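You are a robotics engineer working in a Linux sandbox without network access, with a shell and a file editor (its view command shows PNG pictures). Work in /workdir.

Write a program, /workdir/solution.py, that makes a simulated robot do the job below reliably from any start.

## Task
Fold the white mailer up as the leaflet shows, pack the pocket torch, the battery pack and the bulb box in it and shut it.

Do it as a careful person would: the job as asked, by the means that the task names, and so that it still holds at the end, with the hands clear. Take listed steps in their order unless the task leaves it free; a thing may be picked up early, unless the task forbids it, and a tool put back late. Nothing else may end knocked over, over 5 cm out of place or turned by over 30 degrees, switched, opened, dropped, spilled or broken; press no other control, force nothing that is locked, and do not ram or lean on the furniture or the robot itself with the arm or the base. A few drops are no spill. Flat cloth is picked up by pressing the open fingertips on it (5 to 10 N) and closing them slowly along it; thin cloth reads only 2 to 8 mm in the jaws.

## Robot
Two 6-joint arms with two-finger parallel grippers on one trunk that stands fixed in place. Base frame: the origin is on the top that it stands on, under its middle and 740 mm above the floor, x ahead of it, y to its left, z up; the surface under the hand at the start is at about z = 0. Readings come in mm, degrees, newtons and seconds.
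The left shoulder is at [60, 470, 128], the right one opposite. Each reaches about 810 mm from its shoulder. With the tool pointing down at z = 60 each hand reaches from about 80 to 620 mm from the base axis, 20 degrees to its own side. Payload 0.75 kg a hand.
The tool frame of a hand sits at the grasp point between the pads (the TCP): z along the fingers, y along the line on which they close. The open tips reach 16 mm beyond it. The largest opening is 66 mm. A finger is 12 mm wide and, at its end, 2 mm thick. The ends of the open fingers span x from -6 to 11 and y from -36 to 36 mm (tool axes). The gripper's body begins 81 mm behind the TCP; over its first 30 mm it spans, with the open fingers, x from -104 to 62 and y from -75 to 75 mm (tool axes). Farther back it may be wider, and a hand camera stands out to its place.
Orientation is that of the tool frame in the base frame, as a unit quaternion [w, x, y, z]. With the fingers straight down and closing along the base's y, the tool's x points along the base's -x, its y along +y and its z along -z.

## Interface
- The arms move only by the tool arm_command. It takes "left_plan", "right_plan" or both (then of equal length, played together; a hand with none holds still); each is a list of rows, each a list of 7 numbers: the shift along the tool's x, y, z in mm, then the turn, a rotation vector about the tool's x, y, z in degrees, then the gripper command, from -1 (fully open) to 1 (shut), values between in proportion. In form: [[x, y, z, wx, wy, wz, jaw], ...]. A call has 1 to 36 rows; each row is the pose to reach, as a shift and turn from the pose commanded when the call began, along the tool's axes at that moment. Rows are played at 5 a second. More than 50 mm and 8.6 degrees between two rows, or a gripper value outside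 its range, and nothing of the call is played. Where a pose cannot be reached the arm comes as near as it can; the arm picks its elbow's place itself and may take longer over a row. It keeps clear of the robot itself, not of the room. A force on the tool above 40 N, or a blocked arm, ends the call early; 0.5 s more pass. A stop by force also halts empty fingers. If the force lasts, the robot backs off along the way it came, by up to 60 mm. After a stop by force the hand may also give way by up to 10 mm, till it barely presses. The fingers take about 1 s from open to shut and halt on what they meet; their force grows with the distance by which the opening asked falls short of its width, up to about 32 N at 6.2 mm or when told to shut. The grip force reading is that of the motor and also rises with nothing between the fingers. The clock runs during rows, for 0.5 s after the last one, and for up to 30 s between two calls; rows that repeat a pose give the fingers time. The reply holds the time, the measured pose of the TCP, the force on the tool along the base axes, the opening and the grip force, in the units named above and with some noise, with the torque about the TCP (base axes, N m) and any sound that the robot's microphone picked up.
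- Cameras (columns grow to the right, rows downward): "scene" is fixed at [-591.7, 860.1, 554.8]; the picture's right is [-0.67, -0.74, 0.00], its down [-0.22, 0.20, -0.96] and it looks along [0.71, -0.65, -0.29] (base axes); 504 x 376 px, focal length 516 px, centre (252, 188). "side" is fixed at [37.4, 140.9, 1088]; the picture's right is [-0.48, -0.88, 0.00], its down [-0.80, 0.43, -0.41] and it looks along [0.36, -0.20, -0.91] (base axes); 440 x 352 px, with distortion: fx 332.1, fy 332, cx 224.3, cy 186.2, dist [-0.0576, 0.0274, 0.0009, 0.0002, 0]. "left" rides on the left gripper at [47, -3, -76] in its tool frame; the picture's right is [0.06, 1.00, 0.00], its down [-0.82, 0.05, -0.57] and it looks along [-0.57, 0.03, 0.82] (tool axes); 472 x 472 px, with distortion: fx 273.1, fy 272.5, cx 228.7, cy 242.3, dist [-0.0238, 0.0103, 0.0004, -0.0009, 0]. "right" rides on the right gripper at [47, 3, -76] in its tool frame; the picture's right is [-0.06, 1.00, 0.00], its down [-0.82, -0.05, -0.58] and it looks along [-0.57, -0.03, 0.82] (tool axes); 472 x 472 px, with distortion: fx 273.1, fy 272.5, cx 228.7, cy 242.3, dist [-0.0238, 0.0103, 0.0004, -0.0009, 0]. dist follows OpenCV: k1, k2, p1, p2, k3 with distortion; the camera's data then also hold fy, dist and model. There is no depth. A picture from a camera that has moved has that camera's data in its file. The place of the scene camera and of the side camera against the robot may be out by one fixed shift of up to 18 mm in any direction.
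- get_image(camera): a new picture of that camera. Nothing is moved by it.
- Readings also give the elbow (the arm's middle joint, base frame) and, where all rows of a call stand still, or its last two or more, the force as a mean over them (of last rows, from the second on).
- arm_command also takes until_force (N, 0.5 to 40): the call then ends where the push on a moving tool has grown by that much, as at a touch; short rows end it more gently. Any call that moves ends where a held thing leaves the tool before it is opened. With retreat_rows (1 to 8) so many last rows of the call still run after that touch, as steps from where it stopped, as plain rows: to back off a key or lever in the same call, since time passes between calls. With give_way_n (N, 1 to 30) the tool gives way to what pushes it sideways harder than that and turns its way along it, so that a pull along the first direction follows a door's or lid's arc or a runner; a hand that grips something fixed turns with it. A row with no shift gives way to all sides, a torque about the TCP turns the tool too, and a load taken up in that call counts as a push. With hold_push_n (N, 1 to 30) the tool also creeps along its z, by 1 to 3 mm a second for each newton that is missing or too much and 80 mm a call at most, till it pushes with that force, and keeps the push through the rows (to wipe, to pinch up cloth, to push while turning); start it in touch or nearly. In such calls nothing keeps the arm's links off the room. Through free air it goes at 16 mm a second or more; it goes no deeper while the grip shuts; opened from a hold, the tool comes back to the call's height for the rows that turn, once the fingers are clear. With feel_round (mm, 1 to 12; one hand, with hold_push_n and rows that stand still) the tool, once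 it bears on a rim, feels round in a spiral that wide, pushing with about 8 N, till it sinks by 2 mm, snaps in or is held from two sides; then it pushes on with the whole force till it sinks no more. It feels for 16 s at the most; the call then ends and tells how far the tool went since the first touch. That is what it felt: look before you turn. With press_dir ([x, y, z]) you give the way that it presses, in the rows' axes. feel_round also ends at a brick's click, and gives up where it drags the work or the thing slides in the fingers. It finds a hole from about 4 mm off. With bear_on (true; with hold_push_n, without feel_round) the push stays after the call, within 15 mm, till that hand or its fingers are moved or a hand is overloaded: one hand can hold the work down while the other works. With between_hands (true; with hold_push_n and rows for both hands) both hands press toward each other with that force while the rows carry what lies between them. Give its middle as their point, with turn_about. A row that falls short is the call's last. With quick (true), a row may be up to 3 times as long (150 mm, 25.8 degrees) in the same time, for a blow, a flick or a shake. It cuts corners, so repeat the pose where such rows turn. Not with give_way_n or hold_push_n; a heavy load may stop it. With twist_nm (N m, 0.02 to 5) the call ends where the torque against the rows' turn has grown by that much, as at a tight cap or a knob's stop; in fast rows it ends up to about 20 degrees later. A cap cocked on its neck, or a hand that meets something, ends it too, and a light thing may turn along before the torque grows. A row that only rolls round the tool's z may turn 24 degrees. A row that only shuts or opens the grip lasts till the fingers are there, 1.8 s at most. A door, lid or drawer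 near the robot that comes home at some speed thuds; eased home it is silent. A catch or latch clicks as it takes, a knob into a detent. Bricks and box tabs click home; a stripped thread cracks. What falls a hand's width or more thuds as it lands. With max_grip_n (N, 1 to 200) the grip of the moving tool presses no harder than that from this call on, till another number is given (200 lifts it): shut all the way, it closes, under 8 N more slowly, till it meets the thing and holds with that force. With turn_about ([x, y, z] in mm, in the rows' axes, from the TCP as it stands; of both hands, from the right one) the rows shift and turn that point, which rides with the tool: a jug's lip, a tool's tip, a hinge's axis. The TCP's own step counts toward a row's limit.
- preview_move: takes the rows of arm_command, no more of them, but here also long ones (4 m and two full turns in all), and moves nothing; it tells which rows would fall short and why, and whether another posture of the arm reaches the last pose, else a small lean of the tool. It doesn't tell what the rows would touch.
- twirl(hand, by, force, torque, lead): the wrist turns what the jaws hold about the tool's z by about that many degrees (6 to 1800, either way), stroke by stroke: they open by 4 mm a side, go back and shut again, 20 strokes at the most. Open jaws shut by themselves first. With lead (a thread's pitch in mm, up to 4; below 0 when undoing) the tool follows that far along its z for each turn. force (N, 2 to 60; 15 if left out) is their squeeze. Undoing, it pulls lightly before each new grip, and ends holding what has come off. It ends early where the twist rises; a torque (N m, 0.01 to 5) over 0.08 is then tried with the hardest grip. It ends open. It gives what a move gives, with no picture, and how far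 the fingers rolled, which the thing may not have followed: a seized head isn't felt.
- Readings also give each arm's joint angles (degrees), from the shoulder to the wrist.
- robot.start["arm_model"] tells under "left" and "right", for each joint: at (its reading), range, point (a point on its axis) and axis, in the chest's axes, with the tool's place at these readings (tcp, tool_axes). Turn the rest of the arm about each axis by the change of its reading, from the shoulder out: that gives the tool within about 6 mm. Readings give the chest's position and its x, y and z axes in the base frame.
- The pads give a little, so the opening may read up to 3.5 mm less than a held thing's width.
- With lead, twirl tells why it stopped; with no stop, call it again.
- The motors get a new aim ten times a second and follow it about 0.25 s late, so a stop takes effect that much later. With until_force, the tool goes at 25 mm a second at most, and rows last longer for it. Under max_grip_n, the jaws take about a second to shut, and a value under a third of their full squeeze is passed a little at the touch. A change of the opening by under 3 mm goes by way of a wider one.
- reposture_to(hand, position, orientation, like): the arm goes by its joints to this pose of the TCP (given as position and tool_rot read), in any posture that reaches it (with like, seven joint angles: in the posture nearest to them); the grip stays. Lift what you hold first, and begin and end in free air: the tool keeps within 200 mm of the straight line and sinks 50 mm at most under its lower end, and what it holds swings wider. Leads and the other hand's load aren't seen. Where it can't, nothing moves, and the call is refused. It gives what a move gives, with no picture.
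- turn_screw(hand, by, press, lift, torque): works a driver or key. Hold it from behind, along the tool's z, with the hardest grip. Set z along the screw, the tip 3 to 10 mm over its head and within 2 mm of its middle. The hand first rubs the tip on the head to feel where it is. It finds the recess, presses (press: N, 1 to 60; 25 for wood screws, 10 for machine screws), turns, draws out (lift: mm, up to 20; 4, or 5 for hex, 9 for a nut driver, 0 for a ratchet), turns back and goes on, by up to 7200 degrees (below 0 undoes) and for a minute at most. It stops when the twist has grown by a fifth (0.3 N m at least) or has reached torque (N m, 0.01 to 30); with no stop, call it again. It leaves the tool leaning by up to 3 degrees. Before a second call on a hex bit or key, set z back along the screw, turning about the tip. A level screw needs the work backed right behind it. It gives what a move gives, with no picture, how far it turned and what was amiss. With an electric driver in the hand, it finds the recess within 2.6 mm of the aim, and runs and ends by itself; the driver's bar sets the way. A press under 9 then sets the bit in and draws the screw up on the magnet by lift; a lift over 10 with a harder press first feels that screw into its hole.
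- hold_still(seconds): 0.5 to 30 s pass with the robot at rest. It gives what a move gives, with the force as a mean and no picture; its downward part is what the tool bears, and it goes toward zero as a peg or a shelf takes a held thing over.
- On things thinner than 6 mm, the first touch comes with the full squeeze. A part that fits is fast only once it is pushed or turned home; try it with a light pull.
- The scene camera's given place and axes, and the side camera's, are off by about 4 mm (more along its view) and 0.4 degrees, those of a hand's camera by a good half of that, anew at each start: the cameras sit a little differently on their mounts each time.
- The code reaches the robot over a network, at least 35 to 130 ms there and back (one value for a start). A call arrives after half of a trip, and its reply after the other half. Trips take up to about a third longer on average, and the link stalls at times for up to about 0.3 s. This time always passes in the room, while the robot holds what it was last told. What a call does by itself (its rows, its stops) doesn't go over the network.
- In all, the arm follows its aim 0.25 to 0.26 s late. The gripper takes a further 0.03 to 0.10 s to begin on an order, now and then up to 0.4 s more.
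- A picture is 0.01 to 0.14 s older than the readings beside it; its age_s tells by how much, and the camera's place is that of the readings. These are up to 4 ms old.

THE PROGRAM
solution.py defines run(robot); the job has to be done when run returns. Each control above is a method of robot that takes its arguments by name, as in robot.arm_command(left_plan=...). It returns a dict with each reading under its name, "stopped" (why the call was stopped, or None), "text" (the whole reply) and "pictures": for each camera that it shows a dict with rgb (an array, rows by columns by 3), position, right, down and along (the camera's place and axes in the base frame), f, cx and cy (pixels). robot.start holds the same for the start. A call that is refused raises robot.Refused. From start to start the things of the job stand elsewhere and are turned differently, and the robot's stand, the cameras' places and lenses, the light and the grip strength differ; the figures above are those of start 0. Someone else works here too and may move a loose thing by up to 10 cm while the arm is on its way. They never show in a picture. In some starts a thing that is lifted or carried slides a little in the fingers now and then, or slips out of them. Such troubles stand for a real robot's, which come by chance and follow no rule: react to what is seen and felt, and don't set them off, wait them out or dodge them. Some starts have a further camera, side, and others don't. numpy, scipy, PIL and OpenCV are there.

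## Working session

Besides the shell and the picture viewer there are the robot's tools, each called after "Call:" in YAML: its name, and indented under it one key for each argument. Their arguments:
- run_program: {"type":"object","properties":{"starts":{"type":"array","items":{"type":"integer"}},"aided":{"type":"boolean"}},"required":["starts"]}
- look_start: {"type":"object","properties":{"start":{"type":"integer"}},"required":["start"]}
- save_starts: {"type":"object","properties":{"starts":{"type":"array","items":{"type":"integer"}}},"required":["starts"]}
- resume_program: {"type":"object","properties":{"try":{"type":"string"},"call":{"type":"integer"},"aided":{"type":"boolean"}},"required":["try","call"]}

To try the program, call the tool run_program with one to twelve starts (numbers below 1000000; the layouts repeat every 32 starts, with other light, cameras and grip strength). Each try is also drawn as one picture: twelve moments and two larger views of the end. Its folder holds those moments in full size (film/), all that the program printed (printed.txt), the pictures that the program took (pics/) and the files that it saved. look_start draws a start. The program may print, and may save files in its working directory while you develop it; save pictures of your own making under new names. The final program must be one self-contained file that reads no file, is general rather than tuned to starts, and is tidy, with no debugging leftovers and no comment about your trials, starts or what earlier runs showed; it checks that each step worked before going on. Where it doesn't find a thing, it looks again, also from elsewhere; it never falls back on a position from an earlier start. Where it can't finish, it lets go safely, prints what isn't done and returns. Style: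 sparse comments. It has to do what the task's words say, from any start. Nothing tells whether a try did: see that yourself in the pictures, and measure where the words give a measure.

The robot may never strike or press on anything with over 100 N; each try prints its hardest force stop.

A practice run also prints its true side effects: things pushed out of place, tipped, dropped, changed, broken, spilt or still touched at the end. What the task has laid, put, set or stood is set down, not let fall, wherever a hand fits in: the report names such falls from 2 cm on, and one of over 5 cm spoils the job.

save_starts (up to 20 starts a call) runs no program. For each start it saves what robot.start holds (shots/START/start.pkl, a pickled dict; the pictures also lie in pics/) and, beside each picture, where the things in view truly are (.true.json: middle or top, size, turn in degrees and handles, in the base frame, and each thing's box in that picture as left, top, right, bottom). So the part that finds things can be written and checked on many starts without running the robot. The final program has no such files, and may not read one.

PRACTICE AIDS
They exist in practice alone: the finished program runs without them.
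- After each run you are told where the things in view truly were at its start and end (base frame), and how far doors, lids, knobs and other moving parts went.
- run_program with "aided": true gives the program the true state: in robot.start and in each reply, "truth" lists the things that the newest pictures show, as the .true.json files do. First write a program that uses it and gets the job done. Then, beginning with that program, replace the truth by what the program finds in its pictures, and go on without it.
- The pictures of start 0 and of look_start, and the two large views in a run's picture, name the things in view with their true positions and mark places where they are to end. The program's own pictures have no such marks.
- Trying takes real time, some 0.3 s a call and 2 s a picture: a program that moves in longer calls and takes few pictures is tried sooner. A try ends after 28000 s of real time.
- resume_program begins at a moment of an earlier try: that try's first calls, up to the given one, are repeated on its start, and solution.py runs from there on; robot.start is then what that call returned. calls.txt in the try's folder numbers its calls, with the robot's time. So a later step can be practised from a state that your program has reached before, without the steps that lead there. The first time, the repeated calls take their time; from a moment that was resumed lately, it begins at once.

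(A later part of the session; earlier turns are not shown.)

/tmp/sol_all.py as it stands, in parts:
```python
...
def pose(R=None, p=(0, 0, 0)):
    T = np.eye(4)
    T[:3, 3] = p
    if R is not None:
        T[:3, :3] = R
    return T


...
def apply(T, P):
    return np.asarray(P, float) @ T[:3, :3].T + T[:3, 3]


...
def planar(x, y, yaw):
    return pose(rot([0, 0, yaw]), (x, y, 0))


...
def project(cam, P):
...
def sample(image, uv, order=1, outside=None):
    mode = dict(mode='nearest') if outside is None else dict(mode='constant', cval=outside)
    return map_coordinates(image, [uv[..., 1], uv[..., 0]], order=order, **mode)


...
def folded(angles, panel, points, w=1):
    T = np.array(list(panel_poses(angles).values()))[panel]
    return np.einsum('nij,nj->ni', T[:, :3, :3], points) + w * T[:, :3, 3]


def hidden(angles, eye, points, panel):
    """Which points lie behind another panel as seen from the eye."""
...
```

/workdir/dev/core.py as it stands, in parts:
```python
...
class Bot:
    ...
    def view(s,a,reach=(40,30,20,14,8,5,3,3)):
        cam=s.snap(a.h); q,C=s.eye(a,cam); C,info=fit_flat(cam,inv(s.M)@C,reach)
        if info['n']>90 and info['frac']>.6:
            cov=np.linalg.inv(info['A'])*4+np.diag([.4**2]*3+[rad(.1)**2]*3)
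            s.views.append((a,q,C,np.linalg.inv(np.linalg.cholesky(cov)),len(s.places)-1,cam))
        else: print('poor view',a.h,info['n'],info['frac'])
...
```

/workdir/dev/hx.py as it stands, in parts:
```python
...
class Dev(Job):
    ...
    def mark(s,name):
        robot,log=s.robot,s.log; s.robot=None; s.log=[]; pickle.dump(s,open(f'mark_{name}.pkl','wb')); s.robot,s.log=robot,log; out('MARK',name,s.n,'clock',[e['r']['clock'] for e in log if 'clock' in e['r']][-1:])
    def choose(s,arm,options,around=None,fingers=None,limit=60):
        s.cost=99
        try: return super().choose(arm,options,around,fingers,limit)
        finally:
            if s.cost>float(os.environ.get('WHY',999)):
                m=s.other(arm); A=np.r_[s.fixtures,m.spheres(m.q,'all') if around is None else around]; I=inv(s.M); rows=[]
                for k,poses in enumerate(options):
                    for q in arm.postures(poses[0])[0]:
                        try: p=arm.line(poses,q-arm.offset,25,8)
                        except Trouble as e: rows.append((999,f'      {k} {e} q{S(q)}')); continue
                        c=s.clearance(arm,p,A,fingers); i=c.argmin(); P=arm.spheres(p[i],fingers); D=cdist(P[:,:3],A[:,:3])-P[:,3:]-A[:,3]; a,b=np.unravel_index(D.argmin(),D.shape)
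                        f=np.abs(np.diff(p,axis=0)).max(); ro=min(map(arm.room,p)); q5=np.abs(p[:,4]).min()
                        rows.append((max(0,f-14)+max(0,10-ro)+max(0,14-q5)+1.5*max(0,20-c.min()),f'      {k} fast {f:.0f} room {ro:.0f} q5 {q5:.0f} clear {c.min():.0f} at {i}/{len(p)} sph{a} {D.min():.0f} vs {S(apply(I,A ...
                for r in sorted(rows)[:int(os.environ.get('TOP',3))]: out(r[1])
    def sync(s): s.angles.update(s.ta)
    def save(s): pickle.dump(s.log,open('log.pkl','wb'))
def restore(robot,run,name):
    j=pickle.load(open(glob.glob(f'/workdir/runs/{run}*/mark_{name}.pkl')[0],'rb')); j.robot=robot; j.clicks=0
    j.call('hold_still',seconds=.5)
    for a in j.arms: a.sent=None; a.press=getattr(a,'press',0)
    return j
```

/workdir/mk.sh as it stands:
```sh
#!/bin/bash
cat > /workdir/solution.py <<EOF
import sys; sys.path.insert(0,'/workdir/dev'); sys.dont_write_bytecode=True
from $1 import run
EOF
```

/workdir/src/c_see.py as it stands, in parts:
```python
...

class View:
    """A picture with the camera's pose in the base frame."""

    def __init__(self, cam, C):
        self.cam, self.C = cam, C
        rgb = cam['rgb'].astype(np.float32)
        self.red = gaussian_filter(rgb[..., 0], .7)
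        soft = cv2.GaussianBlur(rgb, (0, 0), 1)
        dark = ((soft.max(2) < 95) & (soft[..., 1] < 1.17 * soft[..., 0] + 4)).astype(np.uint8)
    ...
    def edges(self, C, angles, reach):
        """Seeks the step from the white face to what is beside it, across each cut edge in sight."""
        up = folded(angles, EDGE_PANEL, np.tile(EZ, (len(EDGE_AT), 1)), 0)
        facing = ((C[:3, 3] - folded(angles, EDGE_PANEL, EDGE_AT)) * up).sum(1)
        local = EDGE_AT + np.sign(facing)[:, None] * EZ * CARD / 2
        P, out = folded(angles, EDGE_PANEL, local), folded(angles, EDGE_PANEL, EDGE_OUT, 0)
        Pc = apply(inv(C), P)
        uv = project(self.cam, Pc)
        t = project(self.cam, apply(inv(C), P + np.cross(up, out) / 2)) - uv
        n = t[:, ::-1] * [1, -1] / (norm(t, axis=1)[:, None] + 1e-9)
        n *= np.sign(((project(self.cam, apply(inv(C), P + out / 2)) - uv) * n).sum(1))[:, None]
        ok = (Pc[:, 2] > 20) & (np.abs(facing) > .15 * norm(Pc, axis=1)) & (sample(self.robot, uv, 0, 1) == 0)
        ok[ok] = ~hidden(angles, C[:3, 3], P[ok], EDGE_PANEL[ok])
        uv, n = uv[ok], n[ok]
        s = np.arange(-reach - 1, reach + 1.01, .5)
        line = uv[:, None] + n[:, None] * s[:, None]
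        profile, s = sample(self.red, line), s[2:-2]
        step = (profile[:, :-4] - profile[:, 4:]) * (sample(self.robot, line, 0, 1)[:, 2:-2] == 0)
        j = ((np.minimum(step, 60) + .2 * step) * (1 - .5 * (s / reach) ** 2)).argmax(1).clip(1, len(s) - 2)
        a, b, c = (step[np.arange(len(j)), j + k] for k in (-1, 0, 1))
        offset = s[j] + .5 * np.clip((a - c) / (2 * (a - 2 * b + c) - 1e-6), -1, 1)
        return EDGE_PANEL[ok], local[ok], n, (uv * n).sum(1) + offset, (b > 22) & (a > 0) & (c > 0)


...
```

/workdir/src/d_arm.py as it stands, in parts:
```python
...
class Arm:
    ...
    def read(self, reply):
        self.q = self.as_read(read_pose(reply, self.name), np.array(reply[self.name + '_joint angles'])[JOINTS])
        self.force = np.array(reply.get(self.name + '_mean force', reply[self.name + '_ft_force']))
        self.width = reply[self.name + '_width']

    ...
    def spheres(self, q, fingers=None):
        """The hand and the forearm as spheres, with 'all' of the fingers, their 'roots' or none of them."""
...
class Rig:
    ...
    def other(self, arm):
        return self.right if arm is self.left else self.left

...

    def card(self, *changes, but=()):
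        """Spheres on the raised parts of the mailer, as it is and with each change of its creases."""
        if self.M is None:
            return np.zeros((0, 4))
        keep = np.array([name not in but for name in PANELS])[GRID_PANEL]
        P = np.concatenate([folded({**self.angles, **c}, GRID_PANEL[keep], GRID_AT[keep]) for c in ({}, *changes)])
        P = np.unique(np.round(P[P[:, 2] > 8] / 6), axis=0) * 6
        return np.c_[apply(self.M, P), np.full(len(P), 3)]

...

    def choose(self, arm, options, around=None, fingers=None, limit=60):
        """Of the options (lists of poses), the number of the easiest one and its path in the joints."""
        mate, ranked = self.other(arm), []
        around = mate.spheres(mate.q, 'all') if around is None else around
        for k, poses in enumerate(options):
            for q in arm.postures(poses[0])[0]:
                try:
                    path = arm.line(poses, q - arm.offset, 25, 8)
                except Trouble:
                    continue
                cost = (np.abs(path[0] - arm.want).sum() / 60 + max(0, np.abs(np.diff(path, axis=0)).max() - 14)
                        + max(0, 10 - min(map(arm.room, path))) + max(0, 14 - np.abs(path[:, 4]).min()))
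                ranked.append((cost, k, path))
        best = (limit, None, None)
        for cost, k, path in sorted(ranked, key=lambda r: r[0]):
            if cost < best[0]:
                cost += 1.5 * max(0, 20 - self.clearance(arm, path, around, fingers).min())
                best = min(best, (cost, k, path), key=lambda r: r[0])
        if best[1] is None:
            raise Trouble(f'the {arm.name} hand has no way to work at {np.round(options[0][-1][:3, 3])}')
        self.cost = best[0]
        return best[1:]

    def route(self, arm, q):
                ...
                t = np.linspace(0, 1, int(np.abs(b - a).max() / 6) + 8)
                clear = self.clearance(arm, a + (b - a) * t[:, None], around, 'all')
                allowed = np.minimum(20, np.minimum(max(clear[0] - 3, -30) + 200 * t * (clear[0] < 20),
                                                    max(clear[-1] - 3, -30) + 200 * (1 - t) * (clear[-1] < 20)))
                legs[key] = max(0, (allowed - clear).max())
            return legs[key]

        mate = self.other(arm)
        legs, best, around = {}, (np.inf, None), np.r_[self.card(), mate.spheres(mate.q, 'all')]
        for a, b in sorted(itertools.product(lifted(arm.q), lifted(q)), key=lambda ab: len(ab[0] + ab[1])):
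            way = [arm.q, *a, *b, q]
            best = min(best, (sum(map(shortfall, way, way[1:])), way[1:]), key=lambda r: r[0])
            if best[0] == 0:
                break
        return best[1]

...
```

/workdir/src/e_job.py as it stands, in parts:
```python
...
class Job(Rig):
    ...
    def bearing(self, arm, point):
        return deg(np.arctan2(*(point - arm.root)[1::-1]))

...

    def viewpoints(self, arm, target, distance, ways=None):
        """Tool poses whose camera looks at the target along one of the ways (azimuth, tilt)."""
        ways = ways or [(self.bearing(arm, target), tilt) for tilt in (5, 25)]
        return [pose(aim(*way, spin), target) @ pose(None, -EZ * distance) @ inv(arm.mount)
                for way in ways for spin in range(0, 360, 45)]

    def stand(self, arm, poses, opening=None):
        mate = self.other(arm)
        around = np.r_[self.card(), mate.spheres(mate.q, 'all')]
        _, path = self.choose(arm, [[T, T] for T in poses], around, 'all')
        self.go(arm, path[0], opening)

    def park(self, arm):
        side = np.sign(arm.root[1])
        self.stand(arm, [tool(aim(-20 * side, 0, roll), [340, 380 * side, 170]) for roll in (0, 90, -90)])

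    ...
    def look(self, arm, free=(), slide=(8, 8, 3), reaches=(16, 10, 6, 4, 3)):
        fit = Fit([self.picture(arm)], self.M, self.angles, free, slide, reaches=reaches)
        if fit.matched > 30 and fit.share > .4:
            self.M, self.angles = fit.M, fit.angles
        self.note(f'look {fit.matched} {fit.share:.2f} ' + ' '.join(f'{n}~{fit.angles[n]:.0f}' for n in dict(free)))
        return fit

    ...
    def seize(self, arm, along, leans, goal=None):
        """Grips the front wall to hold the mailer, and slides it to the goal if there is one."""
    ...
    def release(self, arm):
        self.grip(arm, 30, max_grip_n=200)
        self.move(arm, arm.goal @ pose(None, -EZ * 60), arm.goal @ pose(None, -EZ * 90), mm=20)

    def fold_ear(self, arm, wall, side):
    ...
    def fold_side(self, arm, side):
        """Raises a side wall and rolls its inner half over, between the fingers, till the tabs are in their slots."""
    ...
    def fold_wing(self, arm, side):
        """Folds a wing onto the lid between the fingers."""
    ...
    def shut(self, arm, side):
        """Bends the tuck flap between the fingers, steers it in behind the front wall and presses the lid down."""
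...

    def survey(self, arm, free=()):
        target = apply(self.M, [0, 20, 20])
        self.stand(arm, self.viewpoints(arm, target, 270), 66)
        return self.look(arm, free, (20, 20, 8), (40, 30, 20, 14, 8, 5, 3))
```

```bash
cd /workdir; cat runs/033*/dbg.txt | cut -c1-170
```

```text
 42 work ((0, 245), (-108, -80)): M(2,2,-1)
 49 slid: M(3,-11,-5) r(-113,-84,2) e(-4,-1,0) F(-3,-6,13)
 54 look 414 1.00 : M(3,2,0)
 54 work -1 cost 3: M(3,2,0)
 59 look 145 0.94 : M(3,2,0)
 63 prised 60.4: front=39 M(5,5,0) r(40,-76,22) e(0,2,2) F(-3,-7,13)
 66 look 126 0.95 front~16 [2 3]: front=16 M(3,1,0)
 66 work (20, 90, 0) cost 13: M(3,1,0)
 72 hold (15, 38, -90, 66) 30 180 cost 4: M(3,0,0) l(16,37,7) e(1,-1,2) F(1,0,16)
 76 look 140 0.99 : M(1,3,1)
 79 over: front=150 fe+=-38 fe-=-38 M(1,4,1) r(33,-15,26) e(3,-3,1) F(-4,-14,9)
 81 front done: front=89 fe+=-19 M(1,4,1) r(31,-132,84) e(1,-1,0) F(4,3,-2)
 86 look 360 0.93 front~88 front ear+~-18 front ear-~-12: fe-=-19 M(2,2,0)
MARK front 87 clock [134.0]
 87 work -1 cost 2: M(2,2,0)
 90 look 70 0.99 : M(-1,1,0)
 94 prised 56.6: tuck=42 M(1,0,0) l(0,237,22) e(0,0,1) F(-4,8,11)
 97 look 74 0.96 tuck~18 [43 44]: tuck=18 M(0,2,0)
 97 work (0, -90, 0) cost 3: M(0,2,0)
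102 hold (170, 0, 180, 66) 30 180 cost 4: M(0,2,0) r(171,-1,7) e(1,-1,3) F(2,3,21)
105 look 117 0.97 : M(-1,2,0)
108 over: back=128 lid=8 tuck=24 M(-1,1,0) l(22,-119,166) e(2,1,3) F(-4,10,0)
110 raised: back=67 lid=1 tuck=20 M(-1,1,0) l(21,200,231) e(1,-1,-1) F(4,-5,2)
110 work (-15, -90, 0) cost 14: M(-1,1,0)
114 look 0 0.00 : M(-1,1,0)
115 over: back=140 be+=-4 be-=-4 M(0,-6,2) l(48,15,34) e(3,2,9) F(-7,16,9)
119 dwelt: back=148 be+=-28 be-=-28 M(0,-9,3) l(48,8,29) e(9,-2,20) F(1,2,12)
121 back done: back=88 be+=-13 M(0,-9,3) l(46,145,59) e(1,1,-3) F(6,-5,-4)
126 look 155 0.60 back~88 lid~-0: M(2,1,-1)
MARK back 126 clock [214.7]
126 work (15, 1) cost 1: M(2,1,-1)
132 look 57 0.79 : M(3,2,0)
134 seized 2.0: be-=-13 M(3,3,0) r(-1,-53,40) e(-1,0,-1) F(1,1,3)
136 carried: back=85 M(4,-1,0) t1 r(-1,-53,43) e(-1,0,1) F(-7,5,0)
142 look 83 0.41 back~87 lid~-5 front~99: back=74 be-=-6 lid=5 tuck=97 M(2,9,1) t12
MARK turned 142 clock [238.8]
142 work (-30, 1) cost 3: M(2,9,1) t12
148 look 36 0.40 : be-=-10 lid=1 tuck=51 M(8,10,0)
150 seized 2.0: M(9,1,0) r(-42,-52,40) e(3,1,-2) F(-1,0,3)
150 work (0, -90, 0) cost 19: M(9,1,0)
154 look 19 0.24 : M(9,1,0)
157 ear over: back=18 be+=3 front=115 o+=4 M(-44,-57,13) t4 l(61,78,8) e(3,49,-12) F(26,18,4)
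159 ear done: back=52 be+=32 front=91 o+=0 M(5,-5,0) t1 l(137,12,50) e(-1,0,-1) F(-6,-3,-4)
159 work (0, -90, 0) cost 21: M(5,-5,0) t1
164 look 98 0.71 : M(2,3,0)
167 ear over: fe+=144 M(3,4,0) l(55,-18,15) e(-1,6,0) F(5,2,3)
169 ear done: fe+=83 M(3,4,0) l(139,-13,41) e(0,1,-2) F(-4,-2,-5)
172 work (45, -1) cost 2: front=89 M(3,4,0)
178 look 35 0.32 : M(3,4,0)
180 seized 2.1: back=50 M(1,1,0) l(45,-53,43) e(0,0,1) F(6,3,2)
180 work (0, 90, 0) cost 16: M(1,1,0)
185 look 22 0.25 : M(1,1,0)
188 ear over: back=32 be-=-4 M(1,1,0) r(-56,28,19) e(1,0,-1) F(-2,4,1)
190 ear done: M(0,1,0) r(-139,11,51) e(0,-1,0) F(1,0,-4)
190 work (0, 90, 0) cost 21: M(0,1,0)
193 look 21 0.29 : M(0,1,0)
196 ear over: fe-=150 M(0,1,0) r(-56,-23,13) e(1,1,-1) F(-3,4,2)
198 ear done: fe-=86 M(0,1,0) r(-138,-12,43) e(1,1,0) F(1,-3,-3)
198 work -1 cost 23: M(0,1,0)
204 look 54 0.60 : M(1,-3,0)
208 prised 61.0: back=34 fe-=90 i-=33 r-=5 M(1,-4,0) r(-183,-15,21) e(0,0,3) F(-5,5,16)
211 look 78 0.80 inner-~13 [26 31]: fe-=86 i-=13 r-=0 M(0,-2,0)
211 work (0, 90, 0) cost 4: M(0,-2,0)
216 look 59 0.66 : M(2,-2,0)
  219 !! stopped in row 4 (right hand): the held thing left the tool; the commanded pose is now the measured one
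221 rolled: fe-=90 i-=138 o-=90 r-=16 M(2,-3,0) r(-75,-16,19) e(1,-1,2) F(-3,3,2)
224 turn 9.0: i-=120 r-=60 M(2,-3,0) r(-85,-16,15) e(0,-1,1) F(-5,3,1)
228 turn 8.9: M(2,-5,1) r(-85,-16,15) e(0,-1,1) F(-7,4,2)
232 turn 8.8: fe+=81 M(2,-6,1) r(-85,-15,15) e(0,0,0) F(-5,5,2)
236 turn 8.6: M(3,-6,1) r(-85,-15,15) e(0,0,1) F(-5,3,1)
239 side done: be-=-9 fe-=86 i-=78 o-=52 r-=33 M(1,-5,1) t1 r(-85,-14,104) e(1,1,-1) F(1,0,-4)
242 work (-30, -1) cost 2: fe+=79 M(1,-5,1) t1
245 look 0 0.00 : M(1,-5,1) t1
247 seized 2.4: back=36 be-=-5 front=93 fe-=153 i-=99 o-=64 r-=19 M(17,-12,0) r(-32,-60,64) e(8,-7,22) F(-5,5,25)
247 work 1 cost 22: M(17,-12,0)
250 look 59 0.52 : fe-=151 M(4,-1,0)
254 prised 45.5: fe-=146 i+=2 M(4,-1,0) l(183,-16,17) e(0,-1,-2) F(8,2,6)
257 look 94 0.62 inner+~2 [45 53]: fe+=84 fe-=144 M(2,0,0)
257 work 1 cost 16: M(2,0,0)
262 look 58 0.61 : fe-=126 M(1,1,0)
266 prised 60.2: fe-=109 i+=36 i-=96 r-=22 M(1,1,0) l(185,-15,22) e(2,0,3) F(14,5,13)
270 look 89 0.62 inner+~14 [42 50]: fe-=105 i+=14 M(1,1,0)
270 work (0, -90, 0) cost 5: M(1,1,0)
276 look 54 0.42 : fe-=100 M(3,-1,2)
  279 !! stopped in row 4 (left hand): the held thing left the tool; the commanded pose is now the measured one
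281 rolled: back=32 be+=90 fe+=90 fe-=88 i+=137 o+=90 r+=16 M(3,-2,2) l(77,-17,21) e(1,-2,3) F(8,3,2)
284 turn 8.8: i+=120 i-=93 r+=60 r-=26 M(2,-3,1) t1 l(86,-18,18) e(1,-3,4) F(13,5,0)
288 turn 8.8: i-=90 o-=63 r-=28 M(3,-5,0) t1 l(87,-15,17) e(2,0,3) F(14,5,1)
292 turn 8.4: i-=88 o-=60 M(2,-6,0) t2 l(87,-15,17) e(1,0,2) F(14,6,0)
296 turn 8.9: r-=30 M(2,-7,0) t2 l(87,-14,17) e(2,1,2) F(15,5,-1)
299 side done: be+=54 be-=-2 fe+=87 i+=78 o+=51 r+=33 M(7,-3,0) t3 l(86,-13,101) e(0,2,-4) F(3,2,-3)
302 work (-30, -1) cost 0: be-=-4 front=89 fe+=85 i-=78 o-=52 M(4,6,-2)
307 look 0 0.00 : M(4,6,-2)
309 seized 2.2: back=35 fe-=99 i-=87 o+=49 o-=54 r-=28 M(17,-6,-1) r(-31,-57,63) e(8,-4,21) F(-5,5,21)
311 carried: be-=-7 front=56 fe+=83 fe-=90 i-=78 o-=50 M(0,41,4) t10 r(-41,-55,47) e(-1,-2,5) F(-5,4,3)
317 look 121 0.74 : be-=-4 front=72 M(1,-1,0)
MARK sides 317 clock [532.0]
317 work (-45, -1) cost 2: M(1,-1,0)
323 look 34 0.63 : i-=80 r-=32 M(1,0,0)
325 seized 9.0: front=88 fe-=172 i-=100 o-=55 r-=39 M(2,-3,0) r(-40,-53,42) e(0,-1,0) F(-4,4,2)
```

View /workdir/runs/033_start2/film.png

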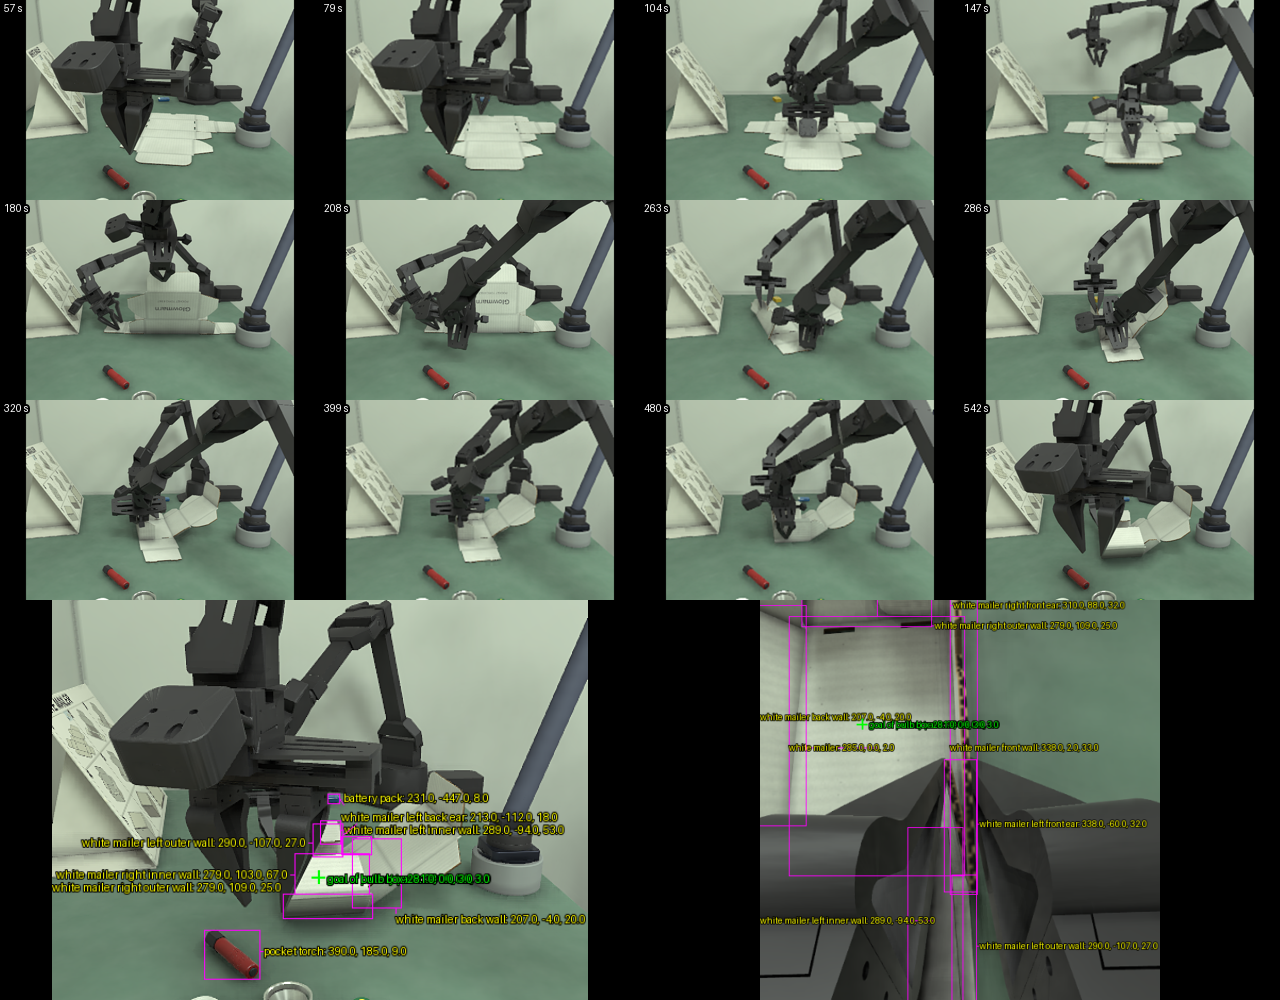

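```bash
cd /workdir; ls runs/033*/pics | tr '\n' ' ' | cut -c1-1500; cat dev/sheet.py; cat dev/fk.py; nproc
```

```text
052_right.json 052_right.png 068_right.json 068_right.png 074_right.json 074_right.png 082_right.json 082_right.png 095_right.json 095_right.png 102_scene.json 102_scene.png 108_right.json 108_right.png 112_left.json 112_left.png 121_left.json 121_left.png 130_left.json 130_left.png 137_scene.json 137_scene.png 141_left.json 141_left.png 148_scene.json 148_scene.png 150_scene.json 150_scene.png 155_right.json 155_right.png 162_right.json 162_right.png 166_scene.json 166_scene.png 172_right.json 172_right.png 179_right.json 179_right.png 185_left.json 185_left.png 189_scene.json 189_scene.png 191_scene.json 191_scene.png 196_left.json 196_left.png 200_scene.json 200_scene.png 202_scene.json 202_scene.png 211_left.json 211_left.png 219_right.json 219_right.png 223_scene.json 223_scene.png 225_scene.json 225_scene.png 228_right.json 228_right.png 231_scene.json 231_scene.png 233_scene.json 233_scene.png 239_right.json 239_right.png 247_right.json 247_right.png 252_right.json 252_right.png 277_scene.json 277_scene.png 283_right.json 283_right.png 288_left.json 288_left.png 296_left.json 296_left.png 301_left.json 301_left.png 310_left.json 310_left.png 316_left.json 316_left.png 341_scene.json 341_scene.png 349_right.json 349_right.png 353_scene.json 353_scene.png 359_right.json 359_right.png 365_right.json 365_right.png 
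import sys
from hx import *
cv2.imwrite('/workdir/pics/a.png',np.zeros((8,8,3),np.uint8))
run=sorted(glob.glob('/workdir/runs/'+sys.argv[1]+'*'))[-1]; L=pickle.load(open(run+'/log.pkl','rb'))
E=[e for e in L if e['name']=='get_image']
sel=eval('E'+sys.argv[2]) if sys.argv[2][0]=='[' else [e for e in E if str(e['n']) in sys.argv[2].split(',')]
w=int(sys.argv[3]) if len(sys.argv)>3 else 400; nc=int(sys.argv[4]) if len(sys.argv)>4 else 4
ims=[]
for e in sel:
    name=e['args']['camera']; cam=e['r']['pictures'][name]; im=cam['rgb']
    if name in('left','right'): im=im[::-1,::-1]
    elif e['M'] is not None:
        c=apply(inv(camera_pose(cam)),apply(e['M'],[0,20,60])); u=project(cam,c); r=int(cam['f']*float(os.environ.get('R',240))/c[2]); im=cv2.getRectSubPix(np.ascontiguousarray(im),(2*r,2*r),tuple(map(float,u)))
    im=cv2.resize(im,(w,w),interpolation=cv2.INTER_CUBIC); cv2.putText(im,f"{e['n']} {name[:2]} {e['tag']}",(4,16),0,.5,(255,0,0),1); ims.append(im)
while len(ims)%nc: ims.append(ims[0]*0)
cv2.imwrite('/workdir/pics/a.png',np.vstack([np.hstack(ims[i:i+nc]) for i in range(0,len(ims),nc)])[...,::-1])
import sys,importlib,json
from hx import *
import hx
class Fake:
    class Refused(Exception): pass
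    def __init__(s,n):
        s.start=pickle.load(open(f'/workdir/shots/{n}/start.pkl','rb')); s.start['truth']=json.load(open(f'/workdir/shots/{n}/pics/000_side.true.json'))['things']; s.t=0
def call(s,name,**k):
    f=s.robot; s.n+=1
    if name=='arm_command': f.t+=.6+.2*len(k.get('left_plan',k.get('right_plan')))
    if name=='reposture_to': f.t+=2
    for h in ('left','right'):
        if h+'_plan' in k or k.get('hand')==h: s.last=h
    for a in s.arms: a.q=a.want
    if s.last:
        a=getattr(s,s.last); m=s.other(a); c=s.clearance(a,[a.q],m.spheres(m.q,'all'),None)[0]
        if c<0: print('   close',s.n,a.name,round(c))
    r=dict(text='',stopped=None,clock=f.t); s.log.append(dict(r=r)); return r
if __name__=='__main__':
    os.chdir('/tmp'); Dev.call=call; hx.out=print
    def look(s,*a,**k): s.n+=1
    Dev.look=look; Dev.measure=lambda s,a,n,g:s.angles.update({n:g[-1]}) or g[-1]; Dev.calibrate=lambda s,a:[s.park(x) for x in a]; Dev.save=Dev.sync=lambda s:None; Dev.quiet=tuple(sys.argv[3].split(',')) if len(sys.argv)>3 else None
    f=Fake(int(sys.argv[2])); t=time.time(); importlib.import_module(sys.argv[1]).run(f); print('time',round(f.t),'cpu',round(time.time()-t))
2
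```

```bash
cd /workdir; python3 dev/sheet.py 033 114,132,142,148,154,178,245,307 310 4
```

```text
(no output)
```

View /workdir/pics/a.png

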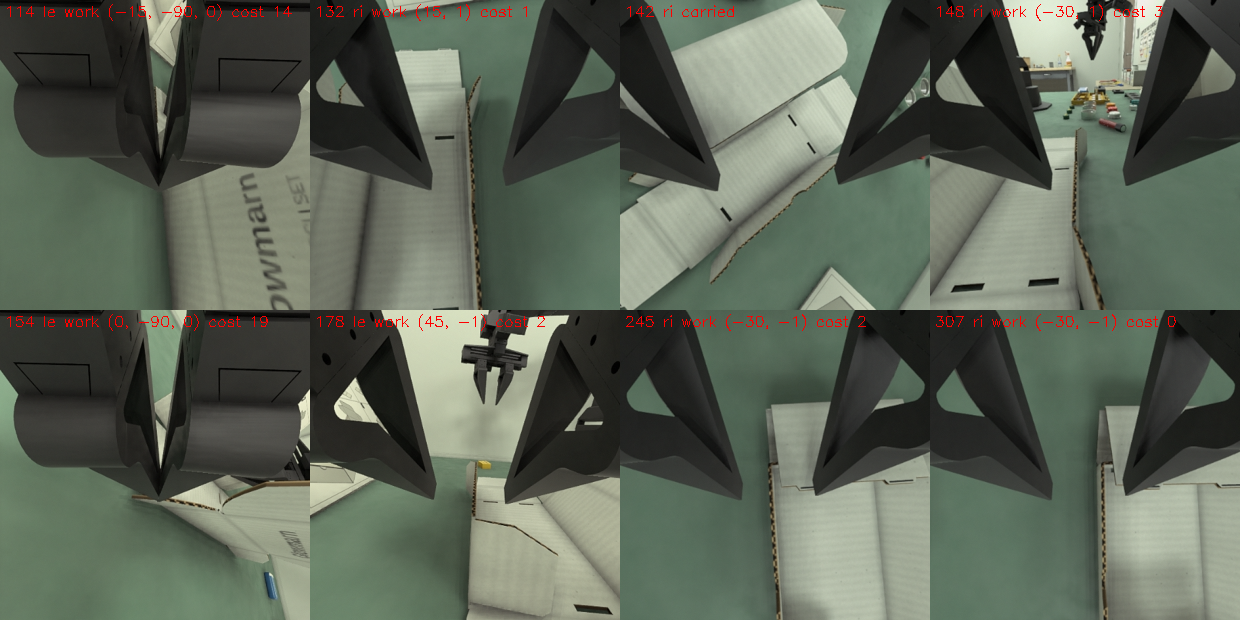

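```bash
cd /workdir; python3 - <<'E'
import re
def sub(f,a,b,n=1):
    s=open(f).read(); assert a in s,(f,a); open(f,'w').write(s.replace(a,b,n))
D='src/d_arm.py'; J='src/e_job.py'; C='src/c_see.py'
sub(D,'''    def choose(self, arm, options, around=None, fingers=None, limit=60):''','''    def choose(self, arm, options, around=None, fingers=None, limit=60, costs=None):''')
sub(D,'''ranked.append((cost, k, path))''','''ranked.append((cost + (0 if costs is None else costs[k]), k, path))''')
sub(D,'''    def card(self, *changes, but=()):''','''    def card(self, *changes, but=(), wary=0):''')
sub(D,'''        return np.c_[apply(self.M, P), np.full(len(P), 3)]''','''        return np.c_[apply(self.M, P), 3 + wary * P[:, 2]]''')
sub(D,'''np.r_[self.card(), mate.spheres(mate.q, 'all')]
        for a, b in''','''np.r_[self.card(wary=.06), mate.spheres(mate.q, 'all')]
        for a, b in''')
sub(J,'''    def stand(self, arm, poses, opening=None):
        mate = self.other(arm)
        around = np.r_[self.card(), mate.spheres(mate.q, 'all')]
        _, path = self.choose(arm, [[T, T] for T in poses], around, 'all')''','''    def stand(self, arm, poses, opening=None, costs=None):
        mate = self.other(arm)
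        around = np.r_[self.card(wary=.1), mate.spheres(mate.q, 'all')]
        _, path = self.choose(arm, [[T, T] for T in poses], around, 'all', 40, costs)''')
s=open(J).read()
i=s.index('    def viewpoints('); k=s.index('    def stand(')
s=s[:i]+s[k:]
i=s.index('    def survey(')
s=s[:i]+'''    def view(self, arm, panels=(), target=(0, 10, 25), distance=260):
        """Takes the hand to where its camera sees most of the mailer and of the named panels."""
        weight = 1 + 5 * np.isin(EDGE_PANEL, [list(PANELS).index(name) for name in panels])
        poses, seen = [], []
        for turn, tilt in itertools.product(range(-90, 91, 30), (12, 27, 42)):
            point = apply(self.M, target)
            C = pose(aim(self.bearing(arm, point) + turn, tilt), point) @ pose(None, -EZ * distance)
            poses += [C @ pose(rot(EZ * spin)) @ inv(arm.mount) for spin in range(0, 360, 45)]
            seen += [weight[in_sight(inv(self.M) @ C, self.angles, .6)[0]].sum()] * 8
        self.stand(arm, poses, 66, 25 * (1 - np.array(seen) / max(seen)))

    def survey(self, arm, free=()):
        self.view(arm, free)
        return self.look(arm, free, (20, 20, 8), (40, 30, 20, 14, 8, 5, 3))
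'''
s=s.replace("if fit.matched > 30 and fit.share > .4:","if fit.matched > 45 and fit.share > .5:")
open(J,'w').write(s)
sub(C,'''class View:''','''def in_sight(C, angles, field=2):
    """Which points of the cut edges a camera sees, where they lie on the blank, and their panels' normals."""
    up = folded(angles, EDGE_PANEL, np.tile(EZ, (len(EDGE_AT), 1)), 0)
    facing = ((C[:3, 3] - folded(angles, EDGE_PANEL, EDGE_AT)) * up).sum(1)
    local = EDGE_AT + np.sign(facing)[:, None] * EZ * CARD / 2
    P = folded(angles, EDGE_PANEL, local)
    Pc = apply(inv(C), P)
    ok = (Pc[:, 2] > 20) & (np.abs(facing) > .15 * norm(Pc, axis=1)) & (norm(Pc[:, :2], axis=1) < field * Pc[:, 2])
    ok[ok] = ~hidden(angles, C[:3, 3], P[ok], EDGE_PANEL[ok])
    return ok, local, up


class View:''')
s=open(C).read()
i=s.index("        up = folded(angles, EDGE_PANEL, np.tile(EZ, (len(EDGE_AT), 1)), 0)\n        facing"); k=s.index("        P, out = folded")
s=s[:i]+"        ok, local, up = in_sight(C, angles)\n"+s[k:]
s=s.replace('''        Pc = apply(inv(C), P)
        uv = project(self.cam, Pc)
''','''        uv = project(self.cam, apply(inv(C), P))
''')
s=s.replace('''        ok = (Pc[:, 2] > 20) & (np.abs(facing) > .15 * norm(Pc, axis=1)) & (sample(self.robot, uv, 0, 1) == 0)
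        ok[ok] = ~hidden(angles, C[:3, 3], P[ok], EDGE_PANEL[ok])
''','''        ok &= sample(self.robot, uv, 0, 1) == 0
''')
open(C,'w').write(s)
sub('dev/hx.py',"def choose(s,arm,options,around=None,fingers=None,limit=60):","def choose(s,arm,options,around=None,fingers=None,limit=60,costs=None):")
sub('dev/hx.py',"super().choose(arm,options,around,fingers,limit)","super().choose(arm,options,around,fingers,limit,costs)")
E
cat > dev/x2.py <<'E'
from hx import *
def run(robot):
    j=restore(robot,'033','back'); L,R=j.arms
    try:
        j.seize(R,0,(0,-15,15,-30),planar(290,-90,90)); j.release(R); j.survey(R,{'back':10,'lid':15,'front':10,'tuck':10}); j.mark('turned')
        j.seize(R,-45,(-30,-45)); j.survey(L)
        j.fold_ear(L,'back',1); j.fold_ear(L,'front',1); j.survey(L,{'back ear+':10,'front ear+':10,'back':5})
        j.release(R); j.park(R); j.seize(L,45,(30,45)); j.survey(R)
        j.fold_ear(R,'back',-1); j.fold_ear(R,'front',-1); j.survey(R,{'back ear-':10,'front ear-':10,'back':5}); j.mark('ears')
        j.fold_side(R,-1); j.survey(R); j.release(L); j.park(L); j.seize(R,-30,(-30,-45)); j.survey(L)
        j.fold_side(L,1); j.survey(L); j.park(L); j.release(R); 
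        j.seize(R,-30,(-30,-45),planar(320,0,90)); j.release(R); j.survey(R,{'lid':15,'tuck':10});  j.park(R); j.mark('sides')
        j.seize(R,-30,(-30,-45)); j.survey(L); j.fold_wing(L,1); j.park(L); j.release(R); j.park(R)
        j.seize(L,30,(30,45)); j.survey(R); j.fold_wing(R,-1); j.sync()
        j.shut(R,-1); j.park(L); j.park(R); j.survey(R)
    finally: j.save()
E
./mk.sh x2; cd dev; WHY=22 TOP=1 python3 fk.py x2 2 'shut,wing,ear,turn' | cut -c1-170
```

```text
127 work (15, 1) cost 1:
134 seized 65.8: r(0,-53,42) e(0,0,0) F(3,5,2)
136 carried: r(0,-52,42) e(0,0,0) F(5,-4,2)
MARK turned 142 clock [24.000000000000004]
142 work (-30, 1) cost 3:
147 seized 65.8: r(-45,-52,42) e(0,0,0) F(5,-4,2)
150 work (0, -90, 0) cost 17:
159 work (-10, -90, 0) cost 14:
173 work (45, 1) cost 2:
179 seized 0.2: l(45,-53,42) e(0,0,0) F(-1,-4,1)
182 work (0, 90, 0) cost 17:
191 work (10, 90, 0) cost 13:
MARK ears 202 clock [127.99999999999996]
      0 fast 5 room 47 q5 45 clear 4 at 18/31 sph2 4 vs (-84,-30,60) q(36,2,126,2,50,32)
202 work 1 cost 27:
209 prised 65.8: r(-183,-15,19) e(0,0,0) F(5,-4,2)
      0 fast 7 room 36 q5 35 clear 7 at 16/28 sph5 7 vs (-120,54,126) q(1,-1,140,53,53,-39)
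211 work (0, 90, 0) cost 23:
218 rolled: r(-76,-15,17) e(0,0,0) F(5,-4,2)
236 side done: r(-85,-15,105) e(0,0,0) F(5,-4,2)
243 work (-45, -1) cost 2:
249 seized 65.8: r(-30,-52,42) e(0,0,0) F(5,-4,2)
      1 fast 6 room 21 q5 55 clear 4 at 18/31 sph0 4 vs (84,-30,60) q(56,23,96,0,58,49)
252 work -1 cost 27:
259 prised 0.2: l(183,-15,18) e(0,0,0) F(-1,-4,1)
      1 fast 10 room 22 q5 30 clear 7 at 16/28 sph5 7 vs (120,54,126) q(37,9,129,63,34,-22)
261 work (0, -90, 0) cost 23:
268 rolled: l(76,-15,17) e(0,0,0) F(-1,-4,1)
286 side done: l(85,-15,105) e(0,0,0) F(-1,-4,1)
294 work (-45, -1) cost 0:
300 seized 65.8: r(-30,-52,42) e(0,0,0) F(5,-4,2)
302 carried: r(-30,-52,42) e(0,0,0) F(5,-4,2)
MARK sides 308 clock [293.0000000000004]
308 work (-45, -1) cost 3:
314 seized 65.8: r(-30,-53,42) e(0,0,0) F(5,-4,2)
316 work (0, 90, np.int64(15)) cost 7:
338 work (45, 1) cost 11:
344 seized 0.2: l(30,-52,42) e(0,0,0) F(-1,-4,1)
347 work (0, -90, np.int64(-15)) cost 7:
365 work (0, -90, np.int64(30)) cost 3:
405 pressed: r(0,-43,58) e(0,0,0) F(5,-4,2)
time 391 cpu 7
```

Call:
resume_program:
  try: "033_start2"
  call: 126
  aided: true

```text
start 2: the program crashed; ended at 623 s after 263 calls; force stops 1, the hardest at 62 N; side effects: mailer front is still touched; mailer lid is still touched; mailer flap is still touched; mailer right inner is still touched; picture: runs/034_start2/film.png
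truly, at the start (base frame, mm): white mailer middle [247.0, -228.0, 2.0], turned -22.0 degrees; pocket torch middle [390.0, 185.0, 9.0], turned -54.0 degrees; white mailer inside top [249.0, -225.0, 3.0], turned -22.0 degrees; battery pack middle [231.0, -447.0, 8.0], turned 1.0 degrees; bulb box middle [353.0, -453.0, 8.0], turned 112.0 degrees; white mailer tuck flap middle [340.0, -2.0, 2.0], turned to -0.0 degrees (shut 90.0, open 0.0); white mailer lid middle [311.0, -74.0, 2.0], turned to -0.0 degrees (shut 90.0, open 0.0); white mailer left lid wing middle [218.0, -36.0, 2.0], turned to 0.0 degrees (shut 90.0, open 0.0); white mailer back wall middle [279.0, -150.0, 2.0], turned to -0.0 degrees (shut 90.0, open 0.0); white mailer left back ear middle [179.0, -111.0, 2.0], turned to 0.0 degrees (shut 90.0, open 0.0); white mailer right lid wing middle [403.0, -112.0, 2.0], turned to 0.0 degrees (shut 90.0, open 0.0); white mailer right front ear middle [316.0, -346.0, 2.0], turned to -0.0 degrees (shut 90.0, open 0.0); white mailer right back ear middle [379.0, -193.0, 2.0], turned to 0.0 degrees (shut 90.0, open 0.0); white mailer right inner wall middle [422.0, -300.0, 2.0], turned to 0.0 degrees (shut 90.0, open 0.0); white mailer right wall top middle [391.0, -287.0, 2.0], turned to 0.0 degrees (shut 90.0, open 0.0); white mailer right outer wall middle [358.0, -274.0, 2.0], turned to -0.0 degrees (shut 90.0, open 0.0)
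truly, at the end (base frame, mm): white mailer middle [321.0, 1.0, 2.0], turned 76.0 degrees; pocket torch middle [390.0, 185.0, 9.0], turned -54.0 degrees; white mailer inside top [317.0, 2.0, 3.0], turned 76.0 degrees; battery pack middle [231.0, -447.0, 8.0], turned 1.0 degrees; bulb box middle [353.0, -453.0, 8.0], turned 112.0 degrees; white mailer right front ear middle [373.0, 76.0, 34.0], turned to 88.9 degrees (shut 90.0, open 0.0); white mailer left lid wing middle [254.0, -86.0, 114.0], turned to -1.4 degrees (shut 90.0, open 0.0); white mailer right inner wall middle [344.0, 92.0, 64.0], turned to 89.0 degrees (shut 90.0, open 0.0); white mailer front wall middle [375.0, -12.0, 33.0], turned to 84.5 degrees (shut 90.0, open 0.0); white mailer right outer wall middle [347.0, 104.0, 28.0], turned to 55.0 degrees (shut 90.0, open 0.0); white mailer right wall top middle [351.0, 122.0, 57.0], turned to 29.3 degrees (shut 90.0, open 0.0); white mailer tuck flap middle [303.0, 5.0, 188.0], turned to 19.5 degrees (shut 90.0, open 0.0); white mailer right back ear middle [313.0, 92.0, 32.0], turned to 85.6 degrees (shut 90.0, open 0.0); white mailer lid middle [279.0, 11.0, 114.0], turned to 13.5 degrees (shut 90.0, open 0.0); white mailer left inner wall middle [295.0, -107.0, 68.0], turned to 71.4 degrees (shut 90.0, open 0.0); white mailer right lid wing middle [297.0, 109.0, 116.0], turned to -14.3 degrees (shut 90.0, open 0.0)
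truly, parts that move: white mailer tuck flap turns from 90 (shut) to 0 (open) degrees: -0 at the start, -0 to 41.9 on the way, 19.5 at the end; white mailer lid turns from 90 (shut) to 0 (open) degrees: -0 at the start, -0 to 18.5 on the way, 13.5 at the end; white mailer left lid wing turns from 90 (shut) to 0 (open) degrees: 0 at the start, -1.4 to 0.1 on the way, -1.4 at the end; white mailer back wall turns from 90 (shut) to 0 (open) degrees: -0 at the start, -0 to 147.9 on the way, 87.3 at the end; white mailer left back ear turns from 90 (shut) to 0 (open) degrees: 0 at the start, -27.8 to 151.4 on the way, 86.8 at the end; white mailer right lid wing turns from 90 (shut) to 0 (open) degrees: 0 at the start, -16.2 to 2.8 on the way, -14.3 at the end; white mailer right front ear turns from 90 (shut) to 0 (open) degrees: -0 at the start, -38.1 to 147.3 on the way, 88.9 at the end; white mailer right back ear turns from 90 (shut) to 0 (open) degrees: 0 at the start, -27.8 to 139.5 on the way, 85.6 at the end
Traceback (most recent call last):
  File "/workdir/dev/x2.py", line 14, in run
    j.seize(L,30,(30,45)); j.survey(R); j.fold_wing(R,-1); j.sync()
                                        ~~~~~~~~~~~^^^^^^
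  File "/tmp/sol_all.py", line 962, in fold_wing
    poses, openings = self.sweep(arm, track, [name], leans=side * np.array([15, 30, 42])), [abs(row[3]) for row in track]
                      ~~~~~~~~~~^^^^^^^^^^^^^^^^^^^^^^^^^^^^^^^^^^^^^^^^^^^^^^^^^^^^^^^^^
  File "/tmp/sol_all.py", line 834, in sweep
    return self.work(arm, plan, list(itertools.product(turns, rolls, leans)), abs(track[0][3]), moving, holder)
           ~~~~~~~~~^^^^^^^^^^^^^^^^^^^^^^^^^^^^^^^^^^^^^^^^^^^^^^^^^^^^^^^^^^^^^^^^^^^^^^^^^^^^^^^^^^^^^^^^^^^
  File "/tmp/sol_all.py", line 789, in work
    self.go(arm, path[0], opening)
    ~~~~~~~^^^^^^^^^^^^^^^^^^^^^^^
  File "/tmp/sol_all.py", line 584, in go
    raise Trouble(f'the {arm.name} arm was stopped on its way')
sol.Trouble: the right arm was stopped on its way
```

```bash
cd /workdir; cat runs/034*/dbg.txt | cut -c1-150; R=170 python3 dev/sheet.py 034 '[-18:]' 250 6
```

```text
127 work (15, 1) cost 1: M(1,2,-2)
134 look 59 0.83 : M(2,3,0)
136 seized 1.9: be-=-13 M(2,3,0) r(-1,-52,41) e(-1,0,0) F(1,0,3)
138 carried: back=85 M(5,-1,0) t1 r(0,-52,45) e(0,0,3) F(-7,5,0)
144 look 147 0.64 back~84 lid~1 front~90 tuck~20: M(0,-1,0)
MARK turned 144 clock [239.9]
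144 work (-30, 1) cost 3: M(0,-1,0)
149 look 76 0.76 : M(1,0,0)
151 seized 2.2: M(2,-1,0) r(-44,-53,43) e(1,-1,2) F(-3,3,1)
154 look 183 0.73 : M(2,-2,0)
154 work (0, -90, 0) cost 21: M(2,-2,0)
160 look 52 0.45 : M(2,-2,1)
163 ear over: be+=140 M(1,-2,2) l(59,26,22) e(2,-2,1) F(6,3,1)
165 ear done: back=83 be+=80 M(1,-2,2) l(139,13,52) e(1,0,-1) F(-4,-3,-4)
165 work (0, -90, 0) cost 12: M(1,-2,2)
170 look 135 0.82 : M(3,2,0)
173 ear over: fe+=147 M(3,2,-1) l(56,-24,18) e(-1,3,-1) F(6,3,2)
175 ear done: fe+=85 M(4,2,-1) l(138,-15,48) e(-1,0,-1) F(-5,-5,-4)
178 look 187 0.66 back ear+~80 front ear+~86 back~82: M(2,2,-1)
181 work (45, 1) cost 2: M(2,2,-1)
187 look 68 0.69 : M(3,0,0)
189 seized 2.9: back=80 front=91 M(7,1,-3) l(40,-52,49) e(-4,0,7) F(3,2,5)
192 look 84 0.42 : M(7,1,-3)
192 work (0, 90, 0) cost 23: M(7,1,-3)
197 look 48 0.64 : M(3,-2,0)
200 ear over: back=77 be-=151 fe+=77 M(1,-5,2) r(-56,27,22) e(1,-2,0) F(-3,2,2)
202 ear done: be-=87 M(1,-5,2) r(-137,15,55) e(1,1,0) F(2,-4,-3)
202 work (0, 90, 0) cost 12: M(1,-5,2)
207 look 51 0.57 : M(0,-1,0)
210 ear over: fe+=74 fe-=154 M(1,0,-1) r(-55,-26,19) e(1,0,0) F(-4,4,2)
212 ear done: fe-=89 M(0,0,-1) r(-138,-17,51) e(1,-1,1) F(2,-3,-4)
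215 look 120 0.57 back ear-~87 front ear-~90 back~76: M(1,-1,0)
MARK ears 215 clock [359.1]
215 work 1 cost 29: M(1,-1,0)
219 look 31 0.76 : M(1,-1,0)
223 prised 62.4: i-=35 r-=2 M(1,-1,0) r(-184,-16,22) e(-1,-1,3) F(-8,5,16)
226 look 48 0.71 inner-~13 [28 38]: i-=14 r-=0 M(1,-4,0)
226 work (0, 90, 0) cost 3: M(1,-4,0)
231 look 55 0.49 : M(1,-4,0)
  234 !! stopped in row 3 (right hand): the held thing left the tool; the commanded pose is now the measured one
236 rolled: be-=89 fe+=71 i-=100 o-=89 r-=56 M(3,-7,0) r(-76,-17,18) e(1,-2,1) F(-4,1,3)
239 turn 8.8: i-=121 r-=58 M(3,-7,0) r(-85,-17,15) e(0,-2,1) F(-5,3,1)
243 turn 8.9: back=79 M(3,-9,0) r(-86,-16,16) e(0,-1,1) F(-6,4,2)
247 turn 9.0: i-=120 r-=60 M(3,-10,1) r(-85,-16,16) e(0,-1,2) F(-6,4,2)
251 turn 8.8: M(3,-11,1) t1 r(-85,-16,16) e(0,-1,1) F(-6,3,1)
254 side done: be-=87 i-=72 o-=52 r-=33 M(0,-8,1) t1 r(-85,-16,105) e(0,-1,0) F(1,0,-4)
258 look 48 0.24 : M(0,-8,1) t1
261 work (-30, 1) cost 2: front=89 M(0,-7,1)
264 look 12 0.22 : M(0,-7,1)
266 seized 2.2: i-=75 o-=47 M(2,-1,0) r(-27,-53,42) e(3,-1,1) F(-2,2,1)
269 look 96 0.39 : M(2,-1,0)
269 work -1 cost 28: M(2,-1,0)
274 look 32 0.73 : M(2,-1,0)
278 prised 61.5: fe+=83 i+=33 r+=2 M(2,-2,1) l(185,-15,22) e(2,0,3) F(12,5,14)
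281 look 45 0.60 inner+~10 [32 38]: fe+=85 i+=13 r+=-0 M(2,-4,1)
281 work -1 cost 25: M(2,-4,1)
284 look 33 0.72 : M(2,-4,1)
288 prised 59.4: i+=42 M(2,-3,1) l(186,-16,22) e(2,-1,4) F(11,4,14)
291 look 55 0.67 inner+~15 [33 43]: i+=19 M(2,-3,1)
291 work (0, -90, 0) cost 4: M(2,-3,1)
295 look 81 0.60 : M(-1,1,1)
  298 !! stopped in row 4 (left hand): the held thing left the tool; the commanded pose is now the measured one
300 rolled: be+=90 fe+=90 i+=129 o+=90 r+=25 M(-1,0,1) l(74,-16,22) e(-2,-1,5) F(5,2,3)
303 turn 8.7: i+=120 o-=46 r+=60 M(0,0,0) t1 l(85,-16,18) e(0,-1,3) F(10,4,2)
307 turn 8.7: i-=72 o-=43 M(1,-2,0) t1 l(85,-16,17) e(0,-1,2) F(10,6,1)
311 turn 8.9: M(2,-4,0) t2 l(86,-14,16) e(0,1,1) F(10,4,1)
315 turn 8.5: M(2,-5,0) t2 l(86,-15,15) e(1,0,1) F(12,5,1)
318 side done: be+=80 fe+=86 i+=74 o+=52 r+=33 M(3,-2,0) t3 l(87,-14,100) e(2,1,-5) F(0,1,-3)
322 look 36 0.21 : M(3,-1,0) t3
325 work (-30, 1) cost 0: M(1,0,1)
330 look 5 0.29 : M(1,0,1)
332 seized 2.2: M(2,-1,1) r(-29,-53,42) e(1,-1,0) F(-3,3,1)
334 carried: M(0,1,1) t1 r(-30,-52,43) e(0,1,2) F(-6,4,0)
339 look 44 0.32 lid~5 tuck~20: M(0,1,1)
MARK sides 340 clock [554.0]
340 work (-30, 1) cost 3: M(0,1,1)
345 look 0 0.00 : M(0,1,1)
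347 seized 1.9: M(1,-1,1) r(-29,-53,42) e(0,0,0) F(-4,3,1)
349 look 55 0.27 : M(2,-1,0)
349 work (0, 90, np.int64(15)) cost 6: M(2,-1,0)
356 look 8 0.07 : M(3,-1,0)
358 wing 1 w0.1: M(3,-1,0) l(121,83,115) e(0,0,1) F(0,2,-3)
360 wing 3 w32.5: back=89 be+=86 w+=2 M(3,-1,0) l(104,69,115) e(0,0,-1) F(4,4,1)
362 wing 5 w52.4: back=92 be+=88 front=93 lid=4 w+=-0 M(3,-2,-1) t3 l(74,63,118) e(0,2,-1) F(5,1,2)
364 wing 7 w48.6: lid=6 M(-9,-10,4) t2 l(50,59,117) e(5,-3,-1) F(15,4,6)
366 wing 9 w20.9: front=90 lid=1 w+=3 M(2,-2,1) l(36,73,118) e(1,0,2) F(4,2,-1)
370 wing done: back=88 w+=-1 M(3,-2,0) l(125,91,128) e(0,-1,0) F(-4,-3,-2)
375 work (45, 1) cost 4: M(3,-2,0)
381 look 14 0.33 : be+=83 i+=82 o+=44 w+=1 M(4,-1,1)
383 seized 2.0: be+=114 front=92 fe+=138 i+=93 o+=57 r+=27 M(-23,-6,-2) l(19,-58,68) e(-11,-5,25) F(6,4,18)
386 look 15 0.11 : be+=112 fe+=126 M(-24,-6,-2)
386 work (0, -90, np.int64(-15)) cost 5: M(-24,-6,-2)
  389 !! stopped (right hand): the force on the tool passed its limit at 62 N (the readings are from after the stop); the commanded pose is now the me
```

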